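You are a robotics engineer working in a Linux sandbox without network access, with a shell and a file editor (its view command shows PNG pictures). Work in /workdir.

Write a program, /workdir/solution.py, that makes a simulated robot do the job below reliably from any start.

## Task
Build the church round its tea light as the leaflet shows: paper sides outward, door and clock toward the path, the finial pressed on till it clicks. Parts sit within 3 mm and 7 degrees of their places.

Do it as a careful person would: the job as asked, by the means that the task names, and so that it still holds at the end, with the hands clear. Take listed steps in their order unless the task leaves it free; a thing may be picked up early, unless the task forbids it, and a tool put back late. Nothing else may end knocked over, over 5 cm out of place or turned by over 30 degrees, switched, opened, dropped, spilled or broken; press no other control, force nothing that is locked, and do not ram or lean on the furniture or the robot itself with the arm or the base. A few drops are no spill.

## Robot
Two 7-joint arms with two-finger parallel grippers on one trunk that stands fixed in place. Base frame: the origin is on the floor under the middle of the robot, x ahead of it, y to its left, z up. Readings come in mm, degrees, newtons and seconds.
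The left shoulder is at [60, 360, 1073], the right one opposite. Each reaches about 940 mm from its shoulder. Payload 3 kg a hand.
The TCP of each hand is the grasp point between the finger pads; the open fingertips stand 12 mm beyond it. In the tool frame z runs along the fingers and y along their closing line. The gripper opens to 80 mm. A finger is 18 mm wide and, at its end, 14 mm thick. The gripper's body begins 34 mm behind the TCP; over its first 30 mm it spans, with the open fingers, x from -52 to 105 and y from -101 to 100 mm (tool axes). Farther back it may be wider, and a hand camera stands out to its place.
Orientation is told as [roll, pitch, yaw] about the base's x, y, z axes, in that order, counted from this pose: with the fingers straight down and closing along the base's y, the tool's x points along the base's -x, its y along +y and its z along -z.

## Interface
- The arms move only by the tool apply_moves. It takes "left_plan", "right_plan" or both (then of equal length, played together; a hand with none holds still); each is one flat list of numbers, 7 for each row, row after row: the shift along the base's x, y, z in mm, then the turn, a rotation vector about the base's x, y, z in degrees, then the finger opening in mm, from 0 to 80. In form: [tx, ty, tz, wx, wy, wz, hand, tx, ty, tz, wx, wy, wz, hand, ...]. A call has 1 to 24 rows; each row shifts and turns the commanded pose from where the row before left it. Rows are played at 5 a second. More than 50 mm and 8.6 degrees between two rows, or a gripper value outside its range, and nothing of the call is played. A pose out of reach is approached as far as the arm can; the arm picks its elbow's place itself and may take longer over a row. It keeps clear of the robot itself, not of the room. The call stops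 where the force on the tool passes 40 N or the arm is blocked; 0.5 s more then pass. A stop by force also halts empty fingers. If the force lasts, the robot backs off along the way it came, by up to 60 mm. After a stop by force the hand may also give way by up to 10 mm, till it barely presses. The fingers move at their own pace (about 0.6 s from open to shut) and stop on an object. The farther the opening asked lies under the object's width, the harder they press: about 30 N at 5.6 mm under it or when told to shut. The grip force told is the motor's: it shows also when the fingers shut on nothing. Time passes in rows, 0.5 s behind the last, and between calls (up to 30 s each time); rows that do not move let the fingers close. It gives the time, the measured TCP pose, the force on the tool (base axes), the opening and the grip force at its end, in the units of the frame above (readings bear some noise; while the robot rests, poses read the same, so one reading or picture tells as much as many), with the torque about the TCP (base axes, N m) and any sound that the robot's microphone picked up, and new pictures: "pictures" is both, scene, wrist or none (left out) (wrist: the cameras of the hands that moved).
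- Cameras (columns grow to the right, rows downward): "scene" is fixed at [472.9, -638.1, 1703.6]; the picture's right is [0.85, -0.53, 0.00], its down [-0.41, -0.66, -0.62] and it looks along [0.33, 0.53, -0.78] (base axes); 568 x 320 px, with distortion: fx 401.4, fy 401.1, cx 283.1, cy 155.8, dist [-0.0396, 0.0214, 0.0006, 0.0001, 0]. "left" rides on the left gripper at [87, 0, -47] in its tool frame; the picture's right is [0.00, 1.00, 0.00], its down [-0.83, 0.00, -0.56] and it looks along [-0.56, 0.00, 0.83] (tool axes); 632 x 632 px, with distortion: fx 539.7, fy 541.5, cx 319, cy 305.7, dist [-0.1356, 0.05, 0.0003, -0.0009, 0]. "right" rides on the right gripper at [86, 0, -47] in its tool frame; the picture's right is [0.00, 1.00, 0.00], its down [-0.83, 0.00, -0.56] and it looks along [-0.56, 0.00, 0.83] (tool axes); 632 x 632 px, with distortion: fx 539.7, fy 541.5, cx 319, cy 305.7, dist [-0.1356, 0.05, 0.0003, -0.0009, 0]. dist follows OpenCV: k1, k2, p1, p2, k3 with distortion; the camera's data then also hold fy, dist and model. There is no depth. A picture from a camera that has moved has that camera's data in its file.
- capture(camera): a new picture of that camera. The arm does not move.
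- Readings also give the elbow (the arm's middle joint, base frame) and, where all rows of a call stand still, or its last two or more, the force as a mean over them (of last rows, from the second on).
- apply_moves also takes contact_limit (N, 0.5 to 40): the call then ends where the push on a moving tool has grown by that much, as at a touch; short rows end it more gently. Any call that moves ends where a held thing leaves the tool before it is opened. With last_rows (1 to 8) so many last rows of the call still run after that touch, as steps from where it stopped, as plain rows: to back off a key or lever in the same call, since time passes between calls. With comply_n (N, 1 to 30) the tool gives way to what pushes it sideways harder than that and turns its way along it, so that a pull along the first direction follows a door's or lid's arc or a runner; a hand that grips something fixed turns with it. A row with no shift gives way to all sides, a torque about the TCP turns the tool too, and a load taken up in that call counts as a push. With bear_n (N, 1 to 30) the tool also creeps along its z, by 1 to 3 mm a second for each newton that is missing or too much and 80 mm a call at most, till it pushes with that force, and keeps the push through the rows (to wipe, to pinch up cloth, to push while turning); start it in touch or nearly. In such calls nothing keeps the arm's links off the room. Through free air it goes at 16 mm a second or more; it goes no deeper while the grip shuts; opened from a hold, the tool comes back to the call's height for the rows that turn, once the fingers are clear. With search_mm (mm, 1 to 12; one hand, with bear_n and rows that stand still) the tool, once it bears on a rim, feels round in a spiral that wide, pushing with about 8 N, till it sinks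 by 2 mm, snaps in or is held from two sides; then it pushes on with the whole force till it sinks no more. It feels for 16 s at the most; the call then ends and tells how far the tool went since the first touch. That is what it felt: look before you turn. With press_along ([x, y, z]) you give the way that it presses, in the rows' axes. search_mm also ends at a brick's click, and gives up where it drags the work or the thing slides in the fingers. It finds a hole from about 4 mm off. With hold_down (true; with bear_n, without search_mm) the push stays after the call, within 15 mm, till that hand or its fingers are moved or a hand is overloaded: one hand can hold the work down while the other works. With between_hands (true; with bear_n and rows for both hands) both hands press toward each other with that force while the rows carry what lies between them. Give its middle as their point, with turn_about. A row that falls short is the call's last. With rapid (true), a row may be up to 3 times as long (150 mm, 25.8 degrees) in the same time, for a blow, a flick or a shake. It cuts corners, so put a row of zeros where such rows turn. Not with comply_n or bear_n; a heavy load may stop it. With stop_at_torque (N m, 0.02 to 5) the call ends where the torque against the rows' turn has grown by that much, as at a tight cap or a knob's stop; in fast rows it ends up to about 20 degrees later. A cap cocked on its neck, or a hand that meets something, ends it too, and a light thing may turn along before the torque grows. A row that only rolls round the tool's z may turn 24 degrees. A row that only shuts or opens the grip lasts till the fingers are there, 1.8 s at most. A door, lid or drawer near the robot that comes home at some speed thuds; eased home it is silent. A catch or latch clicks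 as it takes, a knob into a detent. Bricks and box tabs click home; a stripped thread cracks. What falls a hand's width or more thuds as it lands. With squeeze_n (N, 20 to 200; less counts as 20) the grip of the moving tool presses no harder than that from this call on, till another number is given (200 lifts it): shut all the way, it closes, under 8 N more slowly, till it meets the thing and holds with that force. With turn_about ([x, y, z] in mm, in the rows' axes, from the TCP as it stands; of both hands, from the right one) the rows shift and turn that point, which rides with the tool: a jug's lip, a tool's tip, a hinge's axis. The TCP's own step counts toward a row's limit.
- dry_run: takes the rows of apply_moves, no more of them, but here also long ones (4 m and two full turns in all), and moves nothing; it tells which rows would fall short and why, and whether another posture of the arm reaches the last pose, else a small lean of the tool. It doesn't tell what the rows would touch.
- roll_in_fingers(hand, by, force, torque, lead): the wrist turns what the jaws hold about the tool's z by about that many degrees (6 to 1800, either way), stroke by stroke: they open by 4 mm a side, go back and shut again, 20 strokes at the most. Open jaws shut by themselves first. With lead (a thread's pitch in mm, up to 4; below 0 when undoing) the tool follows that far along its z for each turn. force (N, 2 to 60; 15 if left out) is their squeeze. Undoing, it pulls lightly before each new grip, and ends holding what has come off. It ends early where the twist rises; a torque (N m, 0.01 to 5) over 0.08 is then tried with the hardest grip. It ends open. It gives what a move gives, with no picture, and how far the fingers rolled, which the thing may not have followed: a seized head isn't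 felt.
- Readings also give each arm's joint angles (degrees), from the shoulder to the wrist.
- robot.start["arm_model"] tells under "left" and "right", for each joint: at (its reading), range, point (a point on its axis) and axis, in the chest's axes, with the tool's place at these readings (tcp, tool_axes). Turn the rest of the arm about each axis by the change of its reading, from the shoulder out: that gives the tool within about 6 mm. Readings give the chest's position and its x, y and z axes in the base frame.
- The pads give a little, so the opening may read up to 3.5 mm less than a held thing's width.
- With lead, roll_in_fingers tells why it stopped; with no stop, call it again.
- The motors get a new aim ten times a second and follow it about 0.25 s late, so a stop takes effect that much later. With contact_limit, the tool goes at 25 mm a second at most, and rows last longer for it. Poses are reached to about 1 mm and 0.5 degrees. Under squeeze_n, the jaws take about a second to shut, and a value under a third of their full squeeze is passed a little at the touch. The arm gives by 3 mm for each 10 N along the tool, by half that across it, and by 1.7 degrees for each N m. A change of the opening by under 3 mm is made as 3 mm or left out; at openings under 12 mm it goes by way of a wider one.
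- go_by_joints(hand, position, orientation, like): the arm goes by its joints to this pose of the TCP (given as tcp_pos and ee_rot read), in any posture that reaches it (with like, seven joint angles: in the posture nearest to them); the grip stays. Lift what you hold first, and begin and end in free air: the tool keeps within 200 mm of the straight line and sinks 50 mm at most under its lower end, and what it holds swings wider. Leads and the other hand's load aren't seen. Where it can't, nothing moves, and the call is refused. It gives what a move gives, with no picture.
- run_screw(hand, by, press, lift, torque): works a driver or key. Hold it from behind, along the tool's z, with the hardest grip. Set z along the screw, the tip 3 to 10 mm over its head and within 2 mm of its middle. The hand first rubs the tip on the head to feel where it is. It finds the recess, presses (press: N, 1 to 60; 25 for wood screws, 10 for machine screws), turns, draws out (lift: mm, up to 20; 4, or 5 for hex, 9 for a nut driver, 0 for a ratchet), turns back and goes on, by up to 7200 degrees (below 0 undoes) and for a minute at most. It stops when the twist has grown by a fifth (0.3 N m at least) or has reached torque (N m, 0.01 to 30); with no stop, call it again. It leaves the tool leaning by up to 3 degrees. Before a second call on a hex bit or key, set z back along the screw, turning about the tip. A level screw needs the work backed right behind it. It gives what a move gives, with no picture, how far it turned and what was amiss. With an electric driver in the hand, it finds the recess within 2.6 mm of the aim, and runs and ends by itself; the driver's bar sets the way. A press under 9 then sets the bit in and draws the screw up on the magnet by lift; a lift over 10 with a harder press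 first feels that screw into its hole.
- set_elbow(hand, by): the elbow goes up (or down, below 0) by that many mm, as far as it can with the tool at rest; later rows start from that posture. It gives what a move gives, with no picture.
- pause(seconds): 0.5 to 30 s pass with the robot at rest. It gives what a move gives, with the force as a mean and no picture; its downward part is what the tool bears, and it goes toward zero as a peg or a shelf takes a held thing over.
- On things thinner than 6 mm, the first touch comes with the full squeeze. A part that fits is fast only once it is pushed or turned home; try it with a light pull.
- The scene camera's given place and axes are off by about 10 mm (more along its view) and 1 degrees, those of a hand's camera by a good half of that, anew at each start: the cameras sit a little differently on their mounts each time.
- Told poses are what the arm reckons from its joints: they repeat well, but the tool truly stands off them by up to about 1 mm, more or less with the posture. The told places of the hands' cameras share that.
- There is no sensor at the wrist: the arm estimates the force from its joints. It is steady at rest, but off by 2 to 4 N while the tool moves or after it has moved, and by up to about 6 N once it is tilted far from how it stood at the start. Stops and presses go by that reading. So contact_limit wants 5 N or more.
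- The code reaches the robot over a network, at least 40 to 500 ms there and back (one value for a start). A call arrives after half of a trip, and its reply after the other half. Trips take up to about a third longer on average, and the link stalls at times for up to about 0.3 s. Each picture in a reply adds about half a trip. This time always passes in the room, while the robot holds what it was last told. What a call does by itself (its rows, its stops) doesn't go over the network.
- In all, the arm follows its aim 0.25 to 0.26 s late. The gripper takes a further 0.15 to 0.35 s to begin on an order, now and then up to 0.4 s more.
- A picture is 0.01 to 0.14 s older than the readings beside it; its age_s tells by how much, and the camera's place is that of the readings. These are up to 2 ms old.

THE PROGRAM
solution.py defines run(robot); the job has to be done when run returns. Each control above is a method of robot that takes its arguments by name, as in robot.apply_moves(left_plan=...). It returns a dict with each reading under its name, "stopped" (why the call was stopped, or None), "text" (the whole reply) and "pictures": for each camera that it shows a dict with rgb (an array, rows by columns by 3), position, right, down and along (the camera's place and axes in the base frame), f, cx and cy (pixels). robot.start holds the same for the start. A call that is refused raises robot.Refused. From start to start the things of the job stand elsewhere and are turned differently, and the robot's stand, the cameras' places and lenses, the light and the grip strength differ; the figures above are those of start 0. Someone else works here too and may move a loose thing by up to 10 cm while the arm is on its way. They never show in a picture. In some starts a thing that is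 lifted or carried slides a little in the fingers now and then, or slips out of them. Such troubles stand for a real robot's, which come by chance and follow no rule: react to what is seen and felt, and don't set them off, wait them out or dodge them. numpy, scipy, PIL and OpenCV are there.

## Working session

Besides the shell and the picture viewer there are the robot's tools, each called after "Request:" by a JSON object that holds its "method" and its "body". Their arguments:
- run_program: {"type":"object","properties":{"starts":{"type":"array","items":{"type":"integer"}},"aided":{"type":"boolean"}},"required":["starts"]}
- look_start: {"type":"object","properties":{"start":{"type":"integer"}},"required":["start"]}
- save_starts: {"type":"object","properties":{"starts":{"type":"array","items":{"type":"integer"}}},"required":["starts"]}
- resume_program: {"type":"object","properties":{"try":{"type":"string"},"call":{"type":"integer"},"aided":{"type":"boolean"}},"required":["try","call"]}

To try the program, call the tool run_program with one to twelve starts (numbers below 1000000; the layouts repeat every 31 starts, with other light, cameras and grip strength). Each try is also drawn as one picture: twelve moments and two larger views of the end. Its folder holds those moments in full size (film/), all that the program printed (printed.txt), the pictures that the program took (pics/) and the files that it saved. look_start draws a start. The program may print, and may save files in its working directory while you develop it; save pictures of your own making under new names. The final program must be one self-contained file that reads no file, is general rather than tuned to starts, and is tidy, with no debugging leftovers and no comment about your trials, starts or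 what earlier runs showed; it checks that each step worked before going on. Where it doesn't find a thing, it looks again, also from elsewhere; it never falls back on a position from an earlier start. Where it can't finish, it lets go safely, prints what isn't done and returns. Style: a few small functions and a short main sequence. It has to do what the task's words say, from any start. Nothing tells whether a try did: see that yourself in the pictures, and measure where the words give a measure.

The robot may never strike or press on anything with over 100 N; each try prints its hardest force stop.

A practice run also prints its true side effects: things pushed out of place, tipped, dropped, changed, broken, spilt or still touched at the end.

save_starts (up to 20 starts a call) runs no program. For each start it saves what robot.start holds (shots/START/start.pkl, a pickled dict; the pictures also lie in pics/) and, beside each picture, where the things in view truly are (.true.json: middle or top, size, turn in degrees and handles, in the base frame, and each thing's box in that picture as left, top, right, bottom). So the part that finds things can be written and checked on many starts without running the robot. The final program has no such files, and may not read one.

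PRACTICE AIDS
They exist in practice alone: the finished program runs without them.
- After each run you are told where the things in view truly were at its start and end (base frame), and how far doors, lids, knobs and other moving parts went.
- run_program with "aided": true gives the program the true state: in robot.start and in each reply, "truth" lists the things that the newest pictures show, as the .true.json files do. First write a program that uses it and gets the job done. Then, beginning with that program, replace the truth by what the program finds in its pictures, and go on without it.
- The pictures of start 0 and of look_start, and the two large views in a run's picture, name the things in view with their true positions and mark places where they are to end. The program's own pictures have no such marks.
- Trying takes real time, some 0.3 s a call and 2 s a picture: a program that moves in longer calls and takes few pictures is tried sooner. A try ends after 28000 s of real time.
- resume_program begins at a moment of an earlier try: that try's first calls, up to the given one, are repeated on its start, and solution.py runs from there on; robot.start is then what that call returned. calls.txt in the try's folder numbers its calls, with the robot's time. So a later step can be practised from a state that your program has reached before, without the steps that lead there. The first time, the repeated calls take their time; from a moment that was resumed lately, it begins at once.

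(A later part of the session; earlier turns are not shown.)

```bash
cd /workdir && sed -n 1000,1460p solution.py
```

```text
def grips(width, height, tilts, yaws=(0,), out=0.0, y=0.0, cost=0.0):
    """Tool poses on a part. The wrist leans away from the camera for a positive tilt, and out shifts it that way."""
    return [Grip(pose((0, y, 0), yaw=yaw) @ pose((np.copysign(out, tilt), 0, height), pitch=tilt) @ DOWN,
                 width, cost + (tilt / 60) ** 2) for yaw in yaws for tilt in tilts]


def corner_grips(outline):
    """Grips by the faces, at all the corners of a wall."""
    corners = np.array([(x, 0, z) for x, z in outline], float)
    outs = unit(unit(corners - np.roll(corners, 1, 0)) + unit(corners - np.roll(corners, -1, 0)))
    return [Grip(pose(corner - 14 * out, pitch=np.degrees(np.arctan2(out[0], out[2])) + tilt) @ DOWN @ turn, 6, 1)
            for corner, out in zip(corners, outs) for tilt in (-45, -22, 0, 22, 45) for turn in HALF_TURNS]


def edge_grips(width, places, out):
    """Grips across a wall that lies on a face, closing along the z of one of the places, the tips near the table."""
    depths = {tilt: np.dot((9, 0, 12), abs(pose(pitch=tilt)[2, :3])) - 2 for tilt in (0, -22, 22, -45, 45)}
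    return [Grip(place @ pose(roll=roll) @ grip.pose, width, grip.cost) for place in places for roll in (-90, 90)
            for tilt, depth in depths.items() for grip in grips(width, depth, [tilt], (0, 180), out)]


class Thing:
    """Something on the table. Its pose T is None while it is unknown or in a hand; on is what it rides on.
    A part goes depth deep into its seat, a pose on the base, which is measured on the thing named anchor.
    Tips are the angles by which it leans once it has fallen over. Each open finger keeps a spare room from it."""

    def __init__(self, name, shape, turns=1, grips=(), seat=None, depth=8, anchor="base", tips=()):
        self.name, self.shape, self.grips, self.tips = name, shape, grips, tips
        self.seat, self.depth, self.anchor = seat, depth, anchor
        self.turns = np.array([pose(yaw=360 * i / turns) for i in range(turns)])
        self.alike = 4 if shape is CLOCK else turns
        self.flat = shape in (WALL, BLUE_GABLE, DOOR_GABLE)
        self.spare = 5 if self.flat else 8
        self.T, self.on, self.last, self.lost, self.done, self.misses = None, None, None, False, False, 0

    @property
    def middle(self):
        """Where its middle was last."""
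        return carry(self.last, self.shape.middle)

    def laid(self, turn):
        """An orientation, placed so that the thing rests on the level 0 with its middle over the origin."""
        return pose(-np.r_[carry(turn, self.shape.middle)[:2], carry(turn, self.shape.corners)[:, 2].min()]) @ turn

    def falls(self, yaw):
        """The orientations in which it may come down, from a yaw on. A wall may also have sunk into a slot."""
        tips = [pose(pitch=tip) for tip in (0, *self.tips)]
        if self.flat:
            tips = [pose(roll=roll) @ tip for tip in tips for roll in (0, -25, 25, -55, 55)]
            tips += [pose(roll=roll) for roll in (-90, -72, 72, 90)] + [pose(pitch=-20), pose(pitch=20)]
            tips += [pose((0, 0, -12), pitch=pitch) for pitch in (0, -20, 20, -90, 90)]
        return [pose(yaw=yaw + step) @ tip
                for tip in tips for step in range(0, 360 if lean(tip) else 360 // self.alike, 15)]

    def grips_at(self, T):
        """The grips to choose from when it lies at T."""
        if not self.flat or lean(T) < 8:
            return self.grips
        if abs(T[2, 1]) < 0.72:
            return self.grips + corner_grips(OBLONG if self.shape is WALL else GABLE)
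        if self.shape is WALL:
            return edge_grips(66, [pose((0, 0, 33))], 25)
        return edge_grips(71, [pose((side * 13.4, 0, 88.1), pitch=side * 112.5) for side in (-1, 1)], 0)


def kit():
    """The parts in the leaflet's order."""
    two, four, tilts, steep = (0, 180), (0, 90, 180, 270), (0, -15, 15, -30, 30, 45), (-45, -60, 60, -75, 75, -90, 90)
    light = grips(38, 21.5, (0,)) + grips(38, 23, tilts[1:]) + grips(38, 12, steep + (-120, 120), out=2, cost=2)
    wall = (grips(6, 57, (0, -15, 15), two) + grips(6, 61, (-30, 30), two, 27.5) + grips(6, 60, (-40, 40), two, 24)
            + grips(6, 60, (50,), two, 21))
    gable = grips(6, 98, tilts[:5], two) + grips(6, 92, (-45, -38, 38, 45, 52, 60), two, 10)
    clock = grips(34, 19, tilts, four) + grips(34, 19, steep, four, 3, cost=1)
    belfry = grips(34, 38, tilts) + grips(34, 33, steep, out=3, cost=1)
    spire = (grips(34, 17, (-30, 30, 35, 40, 45), out=9)
             + grips(34, 16, (-62, -75, 77, -90, 90, -107, 107), out=4, cost=1))
    finial = grips(19, 18, (-90, -75, -60, -45, -20, 20, 45), out=6.5)
    tree = grips(36, 48, (-35, 35), out=3) + grips(36, 44, (-40, 40, -45, 45, 50)) + grips(36, 38, steep[1:], cost=2)
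    return [
        Thing("tea light", TEA_LIGHT, 24, light, pose((0, 0, 13)), tips=(90, 136)),
        Thing("first window wall", WALL, 1, wall, pose((48, 0, 20), yaw=90), 62, tips=(-90, 90, 180)),
        Thing("second window wall", WALL, 1, wall, pose((-48, 0, 20), yaw=-90), 62, tips=(-90, 90, 180)),
        Thing("blue window gable", BLUE_GABLE, 1, gable, pose((0, 52, 20), yaw=180), 62, tips=(-90, 90, -135, 135)),
        Thing("red door gable", DOOR_GABLE, 1, gable, pose((0, -52, 20)), 62, tips=(-90, 90, -135, 135)),
        Thing("roof", ROOF, 1, grips(34, 75, tilts, (90, 270), y=STUB), pose((0, 0, 85)), 12),
        Thing("clock block", CLOCK, 1, clock, pose((0, STUB, 168)), anchor="roof", tips=(90,)),
        Thing("belfry", BELFRY, 4, belfry, pose((0, STUB, 198)), anchor="clock block", tips=(90,)),
        Thing("spire", SPIRE, 4, spire, pose((0, STUB, 238)), anchor="belfry", tips=(107,)),
        Thing("finial", FINIAL, 24, finial, pose((0, STUB, 293)), anchor="spire", tips=(94,)),
        Thing("first tree", TREE, 24, tree, pose((98, -30, 13)), tips=(71,)),
        Thing("second tree", TREE, 24, tree, pose((-98, -30, 13)), tips=(71,))]


class Bench:
    """The arms, and all that is known of the table."""

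    def __init__(self, robot):
        self.arms = [Arm(robot, "right"), Arm(robot, "left")]
        self.parts, self.base, self.holder = kit(), Thing("base", BASE), Thing("wall holder", HOLDER)
        self.things = [self.base, self.holder] + self.parts
        self.table, self.lookouts, self.places, self.clicked = 1000.0, {}, [], False

    def named(self, name):
        return next(thing for thing in self.things if thing.name == name)

    def other(self, arm):
        return self.arms[arm is self.arms[0]]

    def standing(self, *but):
        return [(thing.shape, thing.T) for thing in self.things if thing.T is not None and thing not in but]

    def around(self, *but):
        """All that may hide something in a picture."""
        return self.standing(*but) + [(arm.load.shape, arm.tool @ arm.hold) for arm in self.arms if arm.load]

    def riders(self, thing):
        return [rider for rider in self.things if rider.on is thing and rider.T is not None]

    def whole(self, thing):
        """A thing's shape with all that rides on it. At first the holder is taken to be full."""
        if thing is self.holder and thing.T is None:
            return HOLDER.bearing([(WALL, pose((0, y, 6))) for y in SLOTS])
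        return thing.shape.bearing([(rider.shape, inv(thing.T) @ rider.T) for rider in self.riders(thing)])

    def room(self, *but):
        return Room(self.table, self.standing(*but))

    def airspace(self):
        """The room for travel, in which the whole table counts as crowded with things of unknown place."""
        return Room(self.table + 125, self.standing())

    def shift(self, thing, T):
        """Note a thing's new pose; what rides on it goes along."""
        for rider in self.riders(thing):
            rider.T = rider.last = T @ inv(thing.T) @ rider.T
        thing.T, thing.last, thing.lost = T, T, False


# ---------------------------------------------------------------- moving about and looking

LOOKOUT = pose((560, 0, 1300), pitch=8) @ DOWN
EYE = np.array([[87.0, 0, -47]])


def posture_of(arm, tool):
    return arm.chain.solve(tool[None])[0][0]


def swing_over(arm, room, posture, opening=None):
    """Go up till the hand is clear, set the fingers, swing over, and come down into the posture."""
    above = clearing(arm, room, arm.joints)[0][2, 3] - arm.chain.forward(arm.joints[None])[0][0, 2, 3]
    if above > 1:
        arm.go(raised(arm.aim, above))
    if opening is not None:
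        arm.set_grip(opening)
    for step in route(arm, room, clearing(arm, room, posture)[1]):
        arm.swing(step)
    goal = arm.chain.forward(posture[None])[0][0]
    if gap(arm.tool, goal)[0] > 4:
        arm.descend(goal)


def park(bench, arm):
    if not arm.parked:
        swing_over(arm, bench.airspace(), posture_of(arm, pose((330, arm.side * 520, 1300)) @ DOWN))
        arm.parked = True


def travel(bench, arm, posture, opening=None):
    """Bring one arm into a posture, with the other one out of its way."""
    park(bench, bench.other(arm))
    arm.parked = False
    swing_over(arm, bench.airspace(), posture, opening)


def look_along(bench, bearing):
    """The picture from high up along a bearing, in degrees from straight ahead."""
    if bearing not in bench.lookouts:
        arm = bench.arms[bearing > 0]
        travel(bench, arm, posture_of(arm, pose(yaw=bearing) @ LOOKOUT))
        bench.lookouts[bearing] = arm.look()
    return bench.lookouts[bearing]


def sights(point, distance, tilts=(0, -25, 25), yaws=range(0, 360, 20)):
    """Tool poses from which the hand's camera looks at a point."""
    back = pose((0.56 * distance - 87, 0, 47 - 0.83 * distance))
    return np.array([pose(point, 0, tilt, yaw) @ DOWN @ back for tilt in tilts for yaw in yaws])


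def look_at(bench, point, distance, worth):
    """A picture of a point, from the place in reach that the function worth rates best; none if there is none."""
    tools, room, options = sights(point, distance), bench.airspace(), []
    worths = np.array([worth(eye) for eye in spread(tools, EYE)[:, 0]])
    for arm in (arm for arm in bench.arms if arm.calibrated):
        cost, postures = rate(arm, room, tools, 80, 0)
        cost += arm.parked + 3 * bool(arm.load) - 6 * worths + np.where(room.blocks(arm, postures, 12), np.inf, 0)
        options.append((cost.min(), arm, postures[cost.argmin()]))
    cost, arm, posture = min(options, key=first)
    if cost == np.inf:
        return []
    travel(bench, arm, posture, None if arm.load else 80)
    return [arm.look()]


def look_from(bench, side, point, distance):
    return look_at(bench, point, distance, lambda eye: unit(eye - point) @ unit(side))


def slant(point):
    """The side from which the robot sees a point at half a right angle."""
    return UP - unit(point * [1, 1, 0])


# ---------------------------------------------------------------- the survey

TIP = np.array([10.0, 0, 3])


def find_base(bench):
    for bearing in (-8, -28, -48, -68, 8, 28, 48, 68):
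        view = look_along(bench, bearing)
        middle = view.ground([view.centre], 900)[0]
        for level in (0, 30, -30, 60, -60):
            for merit, T in find([view], BASE, UPRIGHT, 1, middle + level * UP, 300, [], 1, rise=15):
                if merit > 0.6 and view.inside(view.project(T[None, :3, 3]), 130)[0]:
                    bench.base.T, bench.table = T, T[2, 3]
                    return
    raise Trouble("the church's base is nowhere to be seen")


def find_leaflets(bench, views):
    """Note the boards that stand behind the work, leaning away from the robot."""
    centre = bench.base.T[:3, 3]
    bench.things = [thing for thing in bench.things if thing.shape is not LEAFLET]
    for merit, T in find(views, LEAFLET, UPRIGHT, 1, centre, 700, bench.standing(), 5, 1):
        away = unit(T[:2, 3] - centre[:2]) + unit(T[:2, 3])
        if merit > 0.48 and T[:2, 1] @ unit(away) > 0.7:
            bench.things.append(Thing("leaflet", LEAFLET))
            bench.things[-1].T = T


def base_in(view, T):
    """The base's pose in the frame of a camera that has not been measured yet."""
    pivot, twists = pose(BASE.middle), grid((25, 25, 20, 0, 0, 3), (2.5, 2.5, 4, 1, 1, 1.5))
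    starts = search([view], BASE, [T], pivot, twists, 3)
    T, share = best_fit([view], BASE, starts, pivot, (3, 3, 3, 1, 1, 1), (), (8, 6, 4, 3, 2, 2))
    return inv(view.camera) @ T


def tips_in(view, opening):
    """The point between the fingertips in the camera's frame, and the share of their edges that was found."""
    shape, view.blinds = tip_shape(opening), []
    starts = search([view], shape, [view.tool], pose(TIP), grid((3, 3, 3, 0, 0, 0), 0.5), 1.5, (), 2)
    T, share = best_fit([view], shape, starts, pose(TIP), (3, 3, 3, 0.2, 0.2, 0.2), (), (4, 3, 2, 2))
    return carry(inv(view.camera) @ T, TIP), share


def adjust_mount(bench, arm, views, bases, tips):
    """Set the camera's mount and the base's pose so that all that was seen agrees; False if it cannot."""
    def unpack(x):
        return arm.mount @ twist(x[:6]), bench.base.T @ twist(np.r_[x[6:9], 0, 0, x[9]])

    def misses(x):
        mount, T = unpack(x)
        rows = [untwist(inv(T) @ view.tool @ mount @ seen) * [1, 1, 1, 3, 3, 3] for view, seen in zip(views, bases)]
        rows += [2 * (carry(mount, tip) - TIP) for tip in tips]
        return np.concatenate(rows + [x[:6] / 30, [x[8] * bench.other(arm).calibrated]])

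    result = least_squares(misses, np.zeros(10), loss="soft_l1")
    if abs(result.fun[:-7]).max() > 3:
        return False
    arm.mount[:], bench.base.T = unpack(result.x)
    bench.table = bench.base.T[2, 3]
    return True


def calibrate(bench, arm):
    """Measure how the hand's camera sits on its mount, on the base from several sides and on the fingertips."""
    tools = sights(bench.base.T[:3, 3] + 40 * UP, 280)
    cost, postures = rate(arm, bench.airspace(), tools, 80, 0)
    if (cost < 2).sum() < 6:
        return
    chosen, views = [cost.argmin()], []
    for _ in range(3):
        novelty = np.min([np.linalg.norm((tools - tools[i])[:, :3, :3] * [1, 0, 3], axis=(1, 2)) for i in chosen], 0)
        chosen.append(np.where(cost < 2, novelty - 0.3 * cost, -9).argmax())
    for i in sorted(chosen, key=lambda i: postures[i, 6]):
        travel(bench, arm, postures[i], None if views else 44)
        views.append(arm.look())
    bases = [base_in(view, bench.base.T) for view in views]
    if adjust_mount(bench, arm, views, bases, []):
        tips = [tips_in(view, arm.opening) for view in views]
        adjust_mount(bench, arm, views, bases, [tip for tip, share in tips if share > 0.6])
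        arm.calibrated = True


def identify(bench, thing, poses, views):
    """Among poses of a painted part, the one at which its painting shows, or the only one not ruled out."""
    others, mark = bench.around(thing), thing.shape.marks[-1]
    for attempt in range(6):
        scores = [painted(views, thing.shape, T, others) for T in poses]
        left = [T for T, score in zip(poses, scores) if not 0 <= score < 0.15]
        if max(scores) > 0.38 or len(left) < 2:
            return left[0] if len(left) == 1 else poses[np.argmax(scores)]
        T = sorted(left, key=lambda T: -T[:2, 1] @ T[:2, 3])[attempt % len(left)]
        views = views + look_at(bench, carry(T, mark.middle), 240 + 25 * attempt, lambda eye: unhidden(
            eye, facing(eye, thing.shape, T), others).sum() / len(thing.shape.dots[mark.paint]))
    raise Trouble(f"the front of the {thing.name} is not to be seen")


def empty_slots(bench, thing):
    taken = [carry(inv(bench.holder.T) @ T, shape.middle) for shape, T in bench.standing(thing, bench.holder)]
    free = [slot for slot in SLOTS if all(abs(x) > 60 or abs(y - slot) > 16 for x, y, _ in taken)]
    return [bench.holder.T @ pose((0, slot, 6)) @ turn for slot in free for turn in HALF_TURNS]


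def seek(bench, thing, views, centre, radius, least):
    """Find a thing in pictures with a least merit, near a point or, for a wall, in the holder."""
    others = bench.around(thing, *bench.riders(thing))
    if thing.flat:
        slot = identify(bench, thing, empty_slots(bench, thing), views)
        near = best_views(views, carry(slot, thing.shape.middle), others)
        merit, T = locate(near, thing.shape, [slot], others, (4, 0, 0, 0, 0, 0), (2, 0.3, 0.3, 0.01, 0.01, 0.3))
        along = (inv(slot) @ T)[0, 3]
        found = [(merit, slot @ pose((along if abs(along) > 2 else 0, 0, 0)))]
    else:
        rests = [thing.laid(pose(pitch=94))] * (thing.shape is FINIAL) + UPRIGHT
        found = find(views, bench.whole(thing), rests, thing.alike, np.r_[centre[:2], bench.table], radius, others, 9)
        found = [(merit, T) for merit, T in found if apart(thing.shape, T, others)]
    merit, T = found[0] if found else (0, None)
    if merit < (0.45 if thing.flat or thing is bench.holder else least):
        thing.last = T if merit > 0.45 else thing.last
        return False
    if thing.shape is CLOCK:
        T = identify(bench, thing, [T @ pose(yaw=yaw) for yaw in (0, 90, 180, 270)], views)
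    bench.shift(thing, T)
    thing.on = bench.holder if thing.flat else None
    return True


def round_base(bench):
    places = [(330, 0), (-330, 0), (250, 170), (-250, 170), (450, 100), (-450, 100), (250, -70), (-250, -70)]
    return [carry(bench.base.T, (x, y, 0)) for x, y in places]


def hunt(bench, thing):
    """Look for a thing that stands as the kit was laid out: where it was last, then all round the base."""
    points = round_base(bench)
    if thing.flat or thing.last is not None:
        last = np.r_[(bench.holder if thing.flat else thing).middle[:2], bench.table]
        points = [last] * 2 + sorted(points, key=lambda point: np.linalg.norm(point - last))[:0 if thing.flat else 8]
    for i, point in enumerate(points):
        views = look_from(bench, slant(point) if i % 2 else UP, point, 390)
        if views and seek(bench, thing, views, point, 260, 0.58):
            return
    raise Trouble(f"the {thing.name} is nowhere to be seen")


def look_round(bench, point, distance, bearings):
    """Pictures of a point from several sides, counted in degrees from the robot's."""
    return [view for yaw in bearings for view in look_from(bench, carry(pose(yaw=yaw), slant(point)), point, distance)]


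def take_stock(bench, views):
    """Count those loose parts as lost that are not where the pictures should show them."""
    for part in bench.parts:
        if part.T is not None and part.on is None and not part.lost:
            near = [view for view in views if gap(view.camera, part.T)[0] < 520]
            paint, _, sight = likeness(near, part.shape, part.T, bench.around(part))
            part.lost = sight > 0.6 and paint < 0.15


def retrieve(bench, part):
    """Look for a part that may have fallen and lie anyhow: where it was last, round there, then all round the base."""
    last, turns = np.r_[part.middle[:2], bench.table], part.falls(heading(bench.holder.T))
    room, others = bench.room(part), bench.around(part)
    ring = sorted(np.array(circle(200, 0, count=6)) + last, key=lambda point: -point[0])
    for point in [last] + ring + round_base(bench):
        views = look_round(bench, point + 15 * UP, 350, (-80, 0, 80))
        take_stock(bench, views)
        merit, T = rummage(views, part.shape, turns, point, 140, room, others) if views else (0, None)
        if merit > (0.42 if part.shape is TREE else 0.55):
            point = carry(T, part.shape.middle)
            views = best_views(views, point, others, 2) + look_round(bench, point, 260, (-45, 130))
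            merit, T = rummage(views, part.shape, turns, point, 22, room, others)
            if merit > (0.55 if part.shape is TREE else 0.8 if part.flat else 0.7):
                fronts = [T @ pose(yaw=yaw) for yaw in range(0, 360, 180 if part.flat else 90)]
                bench.shift(part, identify(bench, part, fronts, views) if part.shape.marks else T)
                part.on = None
                return
    raise Trouble(f"the {part.name} is nowhere to be seen", weight=5)


def survey(bench):
    """Find the base, measure both cameras on it, and find all the rest."""
    for arm in bench.arms:
        arm.go(raised(arm.tool, LOOKOUT[2, 3] - arm.tool[2, 3]), 30)
    find_base(bench)
    bearing = np.degrees(np.arctan2(bench.base.T[1, 3], bench.base.T[0, 3]))
    views = [look_along(bench, side * b) for side in (-1, 1) for b in range(8, 90, 20) if abs(side * b - bearing) < 38]
    find_leaflets(bench, views)
    for arm in bench.arms[::-1]:
        calibrate(bench, arm)
    if not any(arm.calibrated for arm in bench.arms):
        raise Trouble("no camera could be measured")
    bench.shift(bench.base, bench.base.T)
    find_leaflets(bench, views)
    order = [HOLDER, WALL, DOOR_GABLE, BLUE_GABLE, ROOF, SPIRE, BELFRY, TEA_LIGHT, FINIAL, CLOCK, TREE]
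    for thing in sorted([bench.holder] + bench.parts, key=lambda thing: order.index(thing.shape)):
        if not seek(bench, thing, views, bench.base.T[:3, 3], 540, 0.65):
            hunt(bench, thing)
    bench.places = [part.T[:3, 3] for part in bench.parts]


# ---------------------------------------------------------------- measuring anew


def measure(bench, thing, views, span, rise=0):
    """The best pose of a thing within span of where it was, and how well its edges and its paints show there."""
    shape, pivot, others = thing.shape, level_pivot(thing.shape, thing.T), bench.around(thing)
    if thing is bench.holder:
        shape, others = bench.whole(thing), bench.around(thing, *bench.riders(thing))
    turn = 0 if len(thing.turns) > 4 and lean(thing.T) < 20 else min(2 * span, 40 * span / np.ptp(shape.corners))
    starts = search(views, shape, [thing.T], pivot, grid((span, span, rise, 0, 0, turn), (1, 1, 2, 1, 1, 2)), 2, others)
    T, share = best_fit(views, shape, [thing.T] + starts, pivot, (3, 3, 0.3, 0.01, 0.01, 3), others)
    paint = likeness(views, shape, T, others)[0]
    return T, share, paint


def refit(bench, thing, views, span, least):
    """Measure a thing anew. It is lost if less than a least share of its edges shows; each miss asks for less."""
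    if thing.shape is TREE:
        share, T = locate(views, TREE, [thing.T], bench.around(thing), (span, span, 0, 0, 0, 0))
    else:
        T, share, _ = measure(bench, thing, views, span)
    if share < least * 0.85 ** thing.misses:
        thing.misses += 1
        raise Lost(f"the {thing.name} is not where it was", thing, thing.on or thing)
    bench.shift(thing, T)


def settled(bench, thing, views):
    """Whether a part stands where it was put. Doubt is met with more pictures."""
    middle, seen = carry(thing.T, thing.shape.middle), []
    outward = unit((middle - bench.base.T[:3, 3]) * [1, 1, 0])
    for side in (slant(middle) + outward, UP + outward, None):
        if views:
            for span in (0, 4):
                T, share, paint = measure(bench, thing, views, span, 2 * span)
                if share + paint > 1.1 and gap(T, thing.T)[0] < 3.5:
                    return True
                seen.append((share + paint, T))
        views = [] if side is None else look_from(bench, side, middle, 260)
    merit, T = max(seen, key=first, default=(0, thing.T))
    bench.shift(thing, T)
    thing.lost = merit < 1.1
    return False
```

```bash
cd /workdir && sed -n 1460,1850p solution.py
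```

```text
# ---------------------------------------------------------------- planning a carry

Pick = collections.namedtuple("Pick", "arm grip start posture")
Put = collections.namedtuple("Put", "end posture seated")
PICK_RISE = 65
TIPPING = 24


def depth_of(thing, seated):
    return thing.depth if seated else 12 * thing.flat


def best_carry(bench, room, thing, start, end, seated):
    """The easiest way to take a part from one pose to another in one grip: its cost, the pick and the put."""
    best, choice, rise = (np.inf, None, None), thing.grips_at(start), depth_of(thing, seated) + 15
    for arm in (arm for arm in bench.arms if arm.calibrated):
        picks, pick_tools, pick_postures = grasp_options(arm, room, choice, start @ thing.turns, thing.spare, PICK_RISE)
        if picks.min() < best[0]:
            puts, put_tools, put_postures = grasp_options(arm, room, choice, end @ thing.turns, 3.5, rise)
            cost = picks + puts + [grip.cost for grip in choice]
            i = cost.argmin()
            hold = inv(choice[i].pose)
            best = min(best, (cost[i], Pick(arm, choice[i], pick_tools[i] @ hold, pick_postures[i]),
                              Put(put_tools[i] @ hold, put_postures[i], seated)), key=first)
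    return best


def stands(bench, room, thing, tip):
    """Free places where a part can be put, leaning by the angle tip: for a wall in the holder, else where
    the kit lay or on the base."""
    if thing.flat:
        rest = thing.laid(pose(pitch=tip)) @ pose((0, 0, 16 * (tip != 0 and thing.shape is not WALL)))
        return [slot @ rest for slot in empty_slots(bench, thing)]
    places = [(a + b) / 2 for a in bench.places for b in bench.places if np.linalg.norm(a - b) < 200]
    places = list({tuple(np.rint(place[:2] / 35)): np.r_[place[:2], bench.table] for place in places}.values())
    places += [carry(bench.base.T, (x, y, 20)) for x in (-98, 98) for y in (20, 50) if tip == 0]
    back = unit(np.cross(thing.last[:3, 2], UP)) * (lean(thing.last) - tip)
    rest = thing.laid(twist(np.r_[0, 0, 0, back]) @ thing.last)
    yaws = range(0, 360 if tip else 360 // len(thing.turns), 45)
    poses = np.array([pose(place, yaw=yaw) @ rest for place in places for yaw in yaws])
    return list(poses[~room.hits(spread(raised(poses, 11), skins(thing.shape.solids, 8)), 14)])


def stand_tips(thing):
    """The angles at which a part may be put down. One that lay can be laid again or, if squat, left to tip upright."""
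    if lean(thing.last) < 40:
        return (0,)
    return (0, *thing.tips[:1 + thing.flat]) + (TIPPING,) * (thing.shape in (TEA_LIGHT, CLOCK, BELFRY))


def direct_carry(bench, thing, seat):
    """The carry straight to the seat, for which a grip by a wall's edges is not sure enough."""
    if thing.flat and thing.grips_at(thing.T)[0].width > 6:
        return np.inf, None, None
    return best_carry(bench, bench.room(thing), thing, thing.T, seat, True)


def staged_carry(bench, thing, seat):
    """The carry to a stand from which another grip can take the part on to its seat."""
    room, best = bench.room(thing), (np.inf, None, None)
    options = [stand for tip in stand_tips(thing) for stand in stands(bench, room, thing, tip)]
    for tried, stand in enumerate(sorted(options, key=lambda T: gap(T, thing.T)[0] + gap(T, seat)[0])):
        onward = best_carry(bench, room, thing, stand, seat, True)[0]
        if onward < best[0]:
            cost, pick_plan, put_plan = best_carry(bench, room, thing, thing.T, stand, False)
            best = min(best, (cost + onward, pick_plan, put_plan), key=first)
        if best[0] < 2 + tried / 2:
            break
    return best


def plan_carry(bench, thing):
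    """The next pick and put for a part. It changes places with its like, if that one is easier to bring."""
    twins = [part for part in bench.parts if part.shape is thing.shape and not part.done]
    for planner in (direct_carry, staged_carry):
        cost, pick_plan, put_plan, twin = min(
            ((*planner(bench, twin, bench.base.T @ thing.seat), twin) for twin in twins), key=first)
        if cost < np.inf:
            thing.T, twin.T, thing.on, twin.on = twin.T, thing.T, twin.on, thing.on
            thing.last, twin.last = twin.last, thing.last
            return pick_plan, put_plan
    thing.spare = 4
    raise Lost("it is out of reach", thing, weight=3)


def plan_put(bench, arm, seated):
    """A put for the load as it is held now: into its seat, if that is asked for and in reach, else on a stand."""
    thing, room = arm.load, bench.room()
    for tip in [None] * seated + list(stand_tips(thing)):
        ends = [bench.base.T @ thing.seat] if tip is None else stands(bench, room, thing, tip)
        ends = (np.reshape(ends, (-1, 1, 4, 4)) @ thing.turns).reshape(-1, 4, 4)
        ends = ends[abs((ends @ inv(arm.hold))[:, 2, 1]) < 0.45]
        cost, postures = rate(arm, room, ends @ inv(arm.hold), arm.opening + 7, depth_of(thing, tip is None) + 15)
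        cost += np.linalg.norm(ends[:, :3, 3] - thing.middle, axis=1) / 100
        if cost.min(initial=np.inf) < np.inf:
            return Put(ends[cost.argmin()], postures[cost.argmin()], tip is None)
    raise Trouble("there is no place to put it")


# ---------------------------------------------------------------- holding

SHOW = pose((450, 0, 1290)) @ DOWN


def squared(tool, T, hold):
    """How a part that is seen at T sits in the fingers, which let it differ from hold only in the pads' plane."""
    return twist(untwist(inv(tool) @ T @ inv(hold)) * [1, 0, 1, 0, 1, 0]) @ hold


def fit_hold(arm, view, wide):
    """The hold that best explains a picture of the load, and the share of its edges that was found."""
    shape, pivot, starts = arm.load.shape, inv(arm.hold), [arm.tool @ arm.hold]
    fingers = [(hand_shape(round(arm.opening), False), arm.tool)]
    if wide:
        guesses = [arm.tool @ twist(step) @ arm.hold for step in grid((8, 0, 8, 0, 40, 0), (8, 1, 8, 1, 10, 1))]
        starts += search([view], shape, guesses, pivot, grid((4, 0, 4, 0, 5, 0), (1, 1, 1, 1, 2.5, 1)), 2, fingers, 5)
    T, share = best_fit([view], shape, starts, pivot, (3, 0.5, 3, 0.2, 3, 0.2), fingers)
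    return squared(arm.tool, T, arm.hold), share


def watch_hold(arm, view):
    """Follow a slide of the load by the hand's own camera, which sees walls only edge-on and trees not well."""
    if arm.load.shape is TREE:
        return
    hold, share = fit_hold(arm, view, False)
    if share < 0.62:
        hold, share = max((hold, share + 0.1), fit_hold(arm, view, True), key=lambda pair: pair[1])
    off, edge_on = max(gap(inv(hold), inv(arm.hold))), arm.opening < 10
    if share < 0.45 or off > (5 if edge_on else 7):
        raise Trouble("it has slid in the fingers")
    if share > 0.6 and off > 1 and not edge_on:
        arm.hold = hold


def measure_hold(bench, arm):
    """Measure how the load sits in the fingers; a wall or a tree is shown to the other hand's camera."""
    watcher = bench.other(arm)
    if watcher.calibrated and (arm.opening < 10 or arm.load.shape is TREE):
        travel(bench, arm, posture_of(arm, SHOW))
        sight = sights(carry(arm.tool @ arm.hold, arm.load.shape.middle), 290, [-50], [-90 * watcher.side])[0]
        watcher.parked = False
        swing_over(watcher, bench.airspace(), posture_of(watcher, sight))
        view = watcher.look()
    else:
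        view = arm.look()
    hold, share = fit_hold(arm, view, True)
    if share > 0.4 and max(gap(inv(hold), inv(arm.hold))) > 1.5:
        arm.hold = hold


# ---------------------------------------------------------------- picking and putting

NEAR_MISSES = (0, 2, -2, 4, -4)


def pick(bench, thing, plan):
    """Measure a part from above, take it and lift it."""
    arm, turn, hold, low = plan.arm, inv(thing.T) @ plan.start, inv(plan.grip.pose), carry(thing.T, 25 * UP)
    views = look_from(bench, slant(low), low, 210) if thing.shape is TREE else []
    travel(bench, arm, plan.posture, plan.grip.width + 2 * thing.spare)
    views.append(arm.look())
    refit(bench, bench.holder if thing.on is bench.holder else thing, views, 10, 0.36 if thing.shape is TREE else 0.7)
    take_stock(bench, views)
    if any(part.lost for part in bench.parts):
        raise Trouble("a part has been moved")
    tool = thing.T @ turn @ plan.grip.pose
    if not all(arm.move(backed(tool, height), 5, contact_limit=8) for height in (45, 6, 0)):
        raise Lost("the fingers met something", thing, thing.on or thing)
    arm.set_grip(0)
    if not -4 < arm.opening - plan.grip.width < 2:
        raise Lost("the fingers did not close on it", thing, thing.on or thing)
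    arm.load, arm.hold = thing, squared(arm.tool, thing.T @ turn, hold)
    thing.T, thing.on = None, None
    arm.go(raised(tool, PICK_RISE), 10)


def push_down(arm, level):
    """Go down gently till the tool is at a level or gets no farther; gives how far short it came to rest."""
    short = np.inf
    for _ in range(4):
        arm.move(raised(arm.aim, level - 2.5 - arm.aim[2, 3]), 3, contact_limit=7)
        before, short = short, arm.tool[2, 3] - level
        if short < 2 or before - short < 0.7:
            break
    return short


def lower(arm, tool, depth):
    """Line the load up over the mouth of its place, feel through that, and go on till it is depth deep;
    gives how far short it came to rest."""
    for height in (9, 6, 4, 3, 3, 3, 3):
        arm.descend(raised(tool, depth + height))
        if height < 5 and np.linalg.norm(((arm.tool - tool) @ arm.hold)[:2, 3]) < 0.45:
            break
    free = arm.push
    for _ in range(16):
        arm.move(raised(arm.aim, -1), 2)
        if arm.tool[2, 3] < tool[2, 3] + depth - 4:
            return push_down(arm, tool[2, 3])
        if arm.push > free + 6.5:
            break
    return max(arm.tool[2, 3] - tool[2, 3], depth - 4)


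def insert(bench, arm, plan):
    """Measure the load's place and lower the load into it, feeling round it on a miss; gives the part's pose."""
    thing, depth = arm.load, depth_of(arm.load, plan.seated)
    anchor = bench.named(thing.anchor) if plan.seated else bench.holder
    place = inv(anchor.T) @ plan.end
    for miss in NEAR_MISSES[:5 if thing.shape is TREE else 3]:
        view = arm.look()
        watch_hold(arm, view)
        refit(bench, anchor, [view], 4, 0.55)
        end = anchor.T @ place
        tool = pose(miss * np.cross(arm.tool[:3, 1], UP)) @ end @ inv(arm.hold)
        short = lower(arm, tool, depth)
        if short < min(6, depth - 4.5):
            return end
        if short > depth + 2.5:
            break
        arm.go(raised(arm.aim, tool[2, 3] + depth + 15 - arm.aim[2, 3]), 5)
    raise Trouble("it does not go in")


def press(arm, floor, clicks):
    """Push down by small steps till the push is hard, the tool has sunk to the floor, or, which gives True,
    more than so many clicks have been heard."""
    for _ in range(24):
        if arm.clicks > clicks or arm.push > 28 or arm.tool[2, 3] < floor:
            break
        arm.move(raised(arm.aim, -1), 1)
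    arm.move(raised(arm.aim, max(0, arm.push) / 5), 2)
    return arm.clicks > clicks


def let_go(arm):
    arm.load = None
    arm.set_grip(arm.opening + 9)
    arm.go(raised(arm.aim, 45), 10)


def put(bench, arm, plan):
    """Bring the load to its seat or to a stand, let it go, and see that it stands there."""
    thing, end = arm.load, plan.end
    travel(bench, arm, plan.posture)
    clicks = arm.clicks
    if plan.seated or thing.flat:
        end = insert(bench, arm, plan)
    else:
        push_down(arm, (end @ inv(arm.hold))[2, 3] - 2)
    if thing.shape is FINIAL and plan.seated:
        bench.clicked = press(arm, (end @ inv(arm.hold))[2, 3] - 2, clicks)
    bench.shift(thing, end)
    thing.on = bench.base if plan.seated else bench.holder if thing.flat else None
    let_go(arm)
    view = arm.look()
    thing.lost = abs(lean(end) - TIPPING) < 5
    if plan.seated:
        thing.done = settled(bench, thing, [view])


def press_home(bench, finial):
    """Press the finial on with the shut fingers, their tips or their sides, till it clicks."""
    ways = [pose((0, 6, 42)) @ DOWN] + [pose((0, 6, 40), pitch=tilt) @ DOWN for tilt in (-90, 90)]
    tools, options = (finial.T @ finial.turns[:, None] @ np.array(ways)).reshape(-1, 4, 4), []
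    for arm in (arm for arm in bench.arms if arm.calibrated):
        cost, postures = rate(arm, bench.room(finial), tools, 0, 25)
        options.append((cost.min() + arm.parked, arm, tools[cost.argmin()], postures[cost.argmin()]))
    cost, arm, tool, posture = min(options, key=first)
    if cost == np.inf:
        raise Trouble("its top is out of reach")
    travel(bench, arm, posture, 0)
    clicks = arm.clicks
    arm.move(raised(tool, 1), 2, contact_limit=8)
    bench.clicked = press(arm, tool[2, 3] - 3, clicks)
    arm.go(raised(arm.aim, 25), 10)


# ---------------------------------------------------------------- the job


def back_off(bench):
    """After a mishap, bring the hands up, the empty ones open."""
    for arm in bench.arms:
        if not arm.parked:
            if not arm.load:
                arm.set_grip(max(arm.grip, arm.opening + 10))
            if arm.tool[2, 3] < bench.table + 340:
                arm.move(raised(arm.aim, 30), 10)


def regain(bench, thing):
    """Find a lost thing: a part on its seat, if it was last seen there, else wherever it is."""
    if thing.seat is None:
        return hunt(bench, thing)
    seat = bench.base.T @ thing.seat
    if np.linalg.norm((carry(seat, thing.shape.middle) - thing.middle)[:2]) < 15:
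        bench.shift(thing, seat)
        thing.on, thing.done = bench.base, settled(bench, thing, [])
    if thing.lost:
        retrieve(bench, thing)


def advance(bench, part, mishaps):
    """Take the next step toward having a part in its seat; mishaps counts those with it so far."""
    loaded = [arm for arm in bench.arms if arm.load]
    lost = [thing for thing in bench.things if thing.lost]
    if lost:
        regain(bench, lost[0])
    elif loaded:
        measure_hold(bench, loaded[0])
        put(bench, loaded[0], plan_put(bench, loaded[0], loaded[0].load is part and mishaps % 2 == 1))
    elif part.done:
        press_home(bench, part)
    else:
        pick_plan, put_plan = plan_carry(bench, part)
        if not put_plan.seated:
            take_stock(bench, look_from(bench, UP, put_plan.end[:3, 3], 400))
        pick(bench, part, pick_plan)
        put(bench, pick_plan.arm, put_plan)


def undone(bench):
    return [part for part in bench.parts if not part.done or (part.shape is FINIAL and not bench.clicked)]


def build(bench):
    """Seat the parts in their order, trying again after a mishap."""
    steps, mishaps = collections.Counter(), collections.Counter()
    while undone(bench):
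        part = undone(bench)[0]
        steps[part] += 1
        try:
            advance(bench, part, mishaps[part])
        except Trouble as trouble:
            mishaps[part] += trouble.weight
            if mishaps[part] > 9:
                raise Trouble(f"{part.name}: {trouble}") from trouble
            with contextlib.suppress(Lost):
                back_off(bench)
        if steps[part] > 24:
            raise Trouble(f"{part.name}: it does not stay in its place")


def review(bench):
    """Look once more at the finial, which tops all the tower, and at the first tree, and mend what is amiss."""
    for part in bench.named("finial"), bench.named("first tree"):
        part.lost, part.done = True, False
    build(bench)


def set_down(bench, arm):
    """Lay the load down on a free place where the kit lay."""
    room = bench.room()
    tools = np.array([pose(np.r_[place[:2], bench.table + 20]) @ DOWN for place in bench.places])
    cost, postures = rate(arm, room, tools, 80, 130)
    if cost.min() < np.inf:
        travel(bench, arm, postures[cost.argmin()])
        arm.move(tools[cost.argmin()], 3, contact_limit=7)
        let_go(arm)


def clear_hands(bench):
    for arm in sorted(bench.arms, key=lambda arm: arm.parked):
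        with contextlib.suppress(Trouble):
            if arm.load:
                set_down(bench, arm)
    for arm in bench.arms:
        with contextlib.suppress(Trouble):
            park(bench, arm)


def run(robot):
    bench = Bench(robot)
    try:
        survey(bench)
        build(bench)
        review(bench)
    except Trouble as trouble:
        print(f"Not done: {', '.join(part.name for part in undone(bench))} ({trouble}).")
    clear_hands(bench)
```

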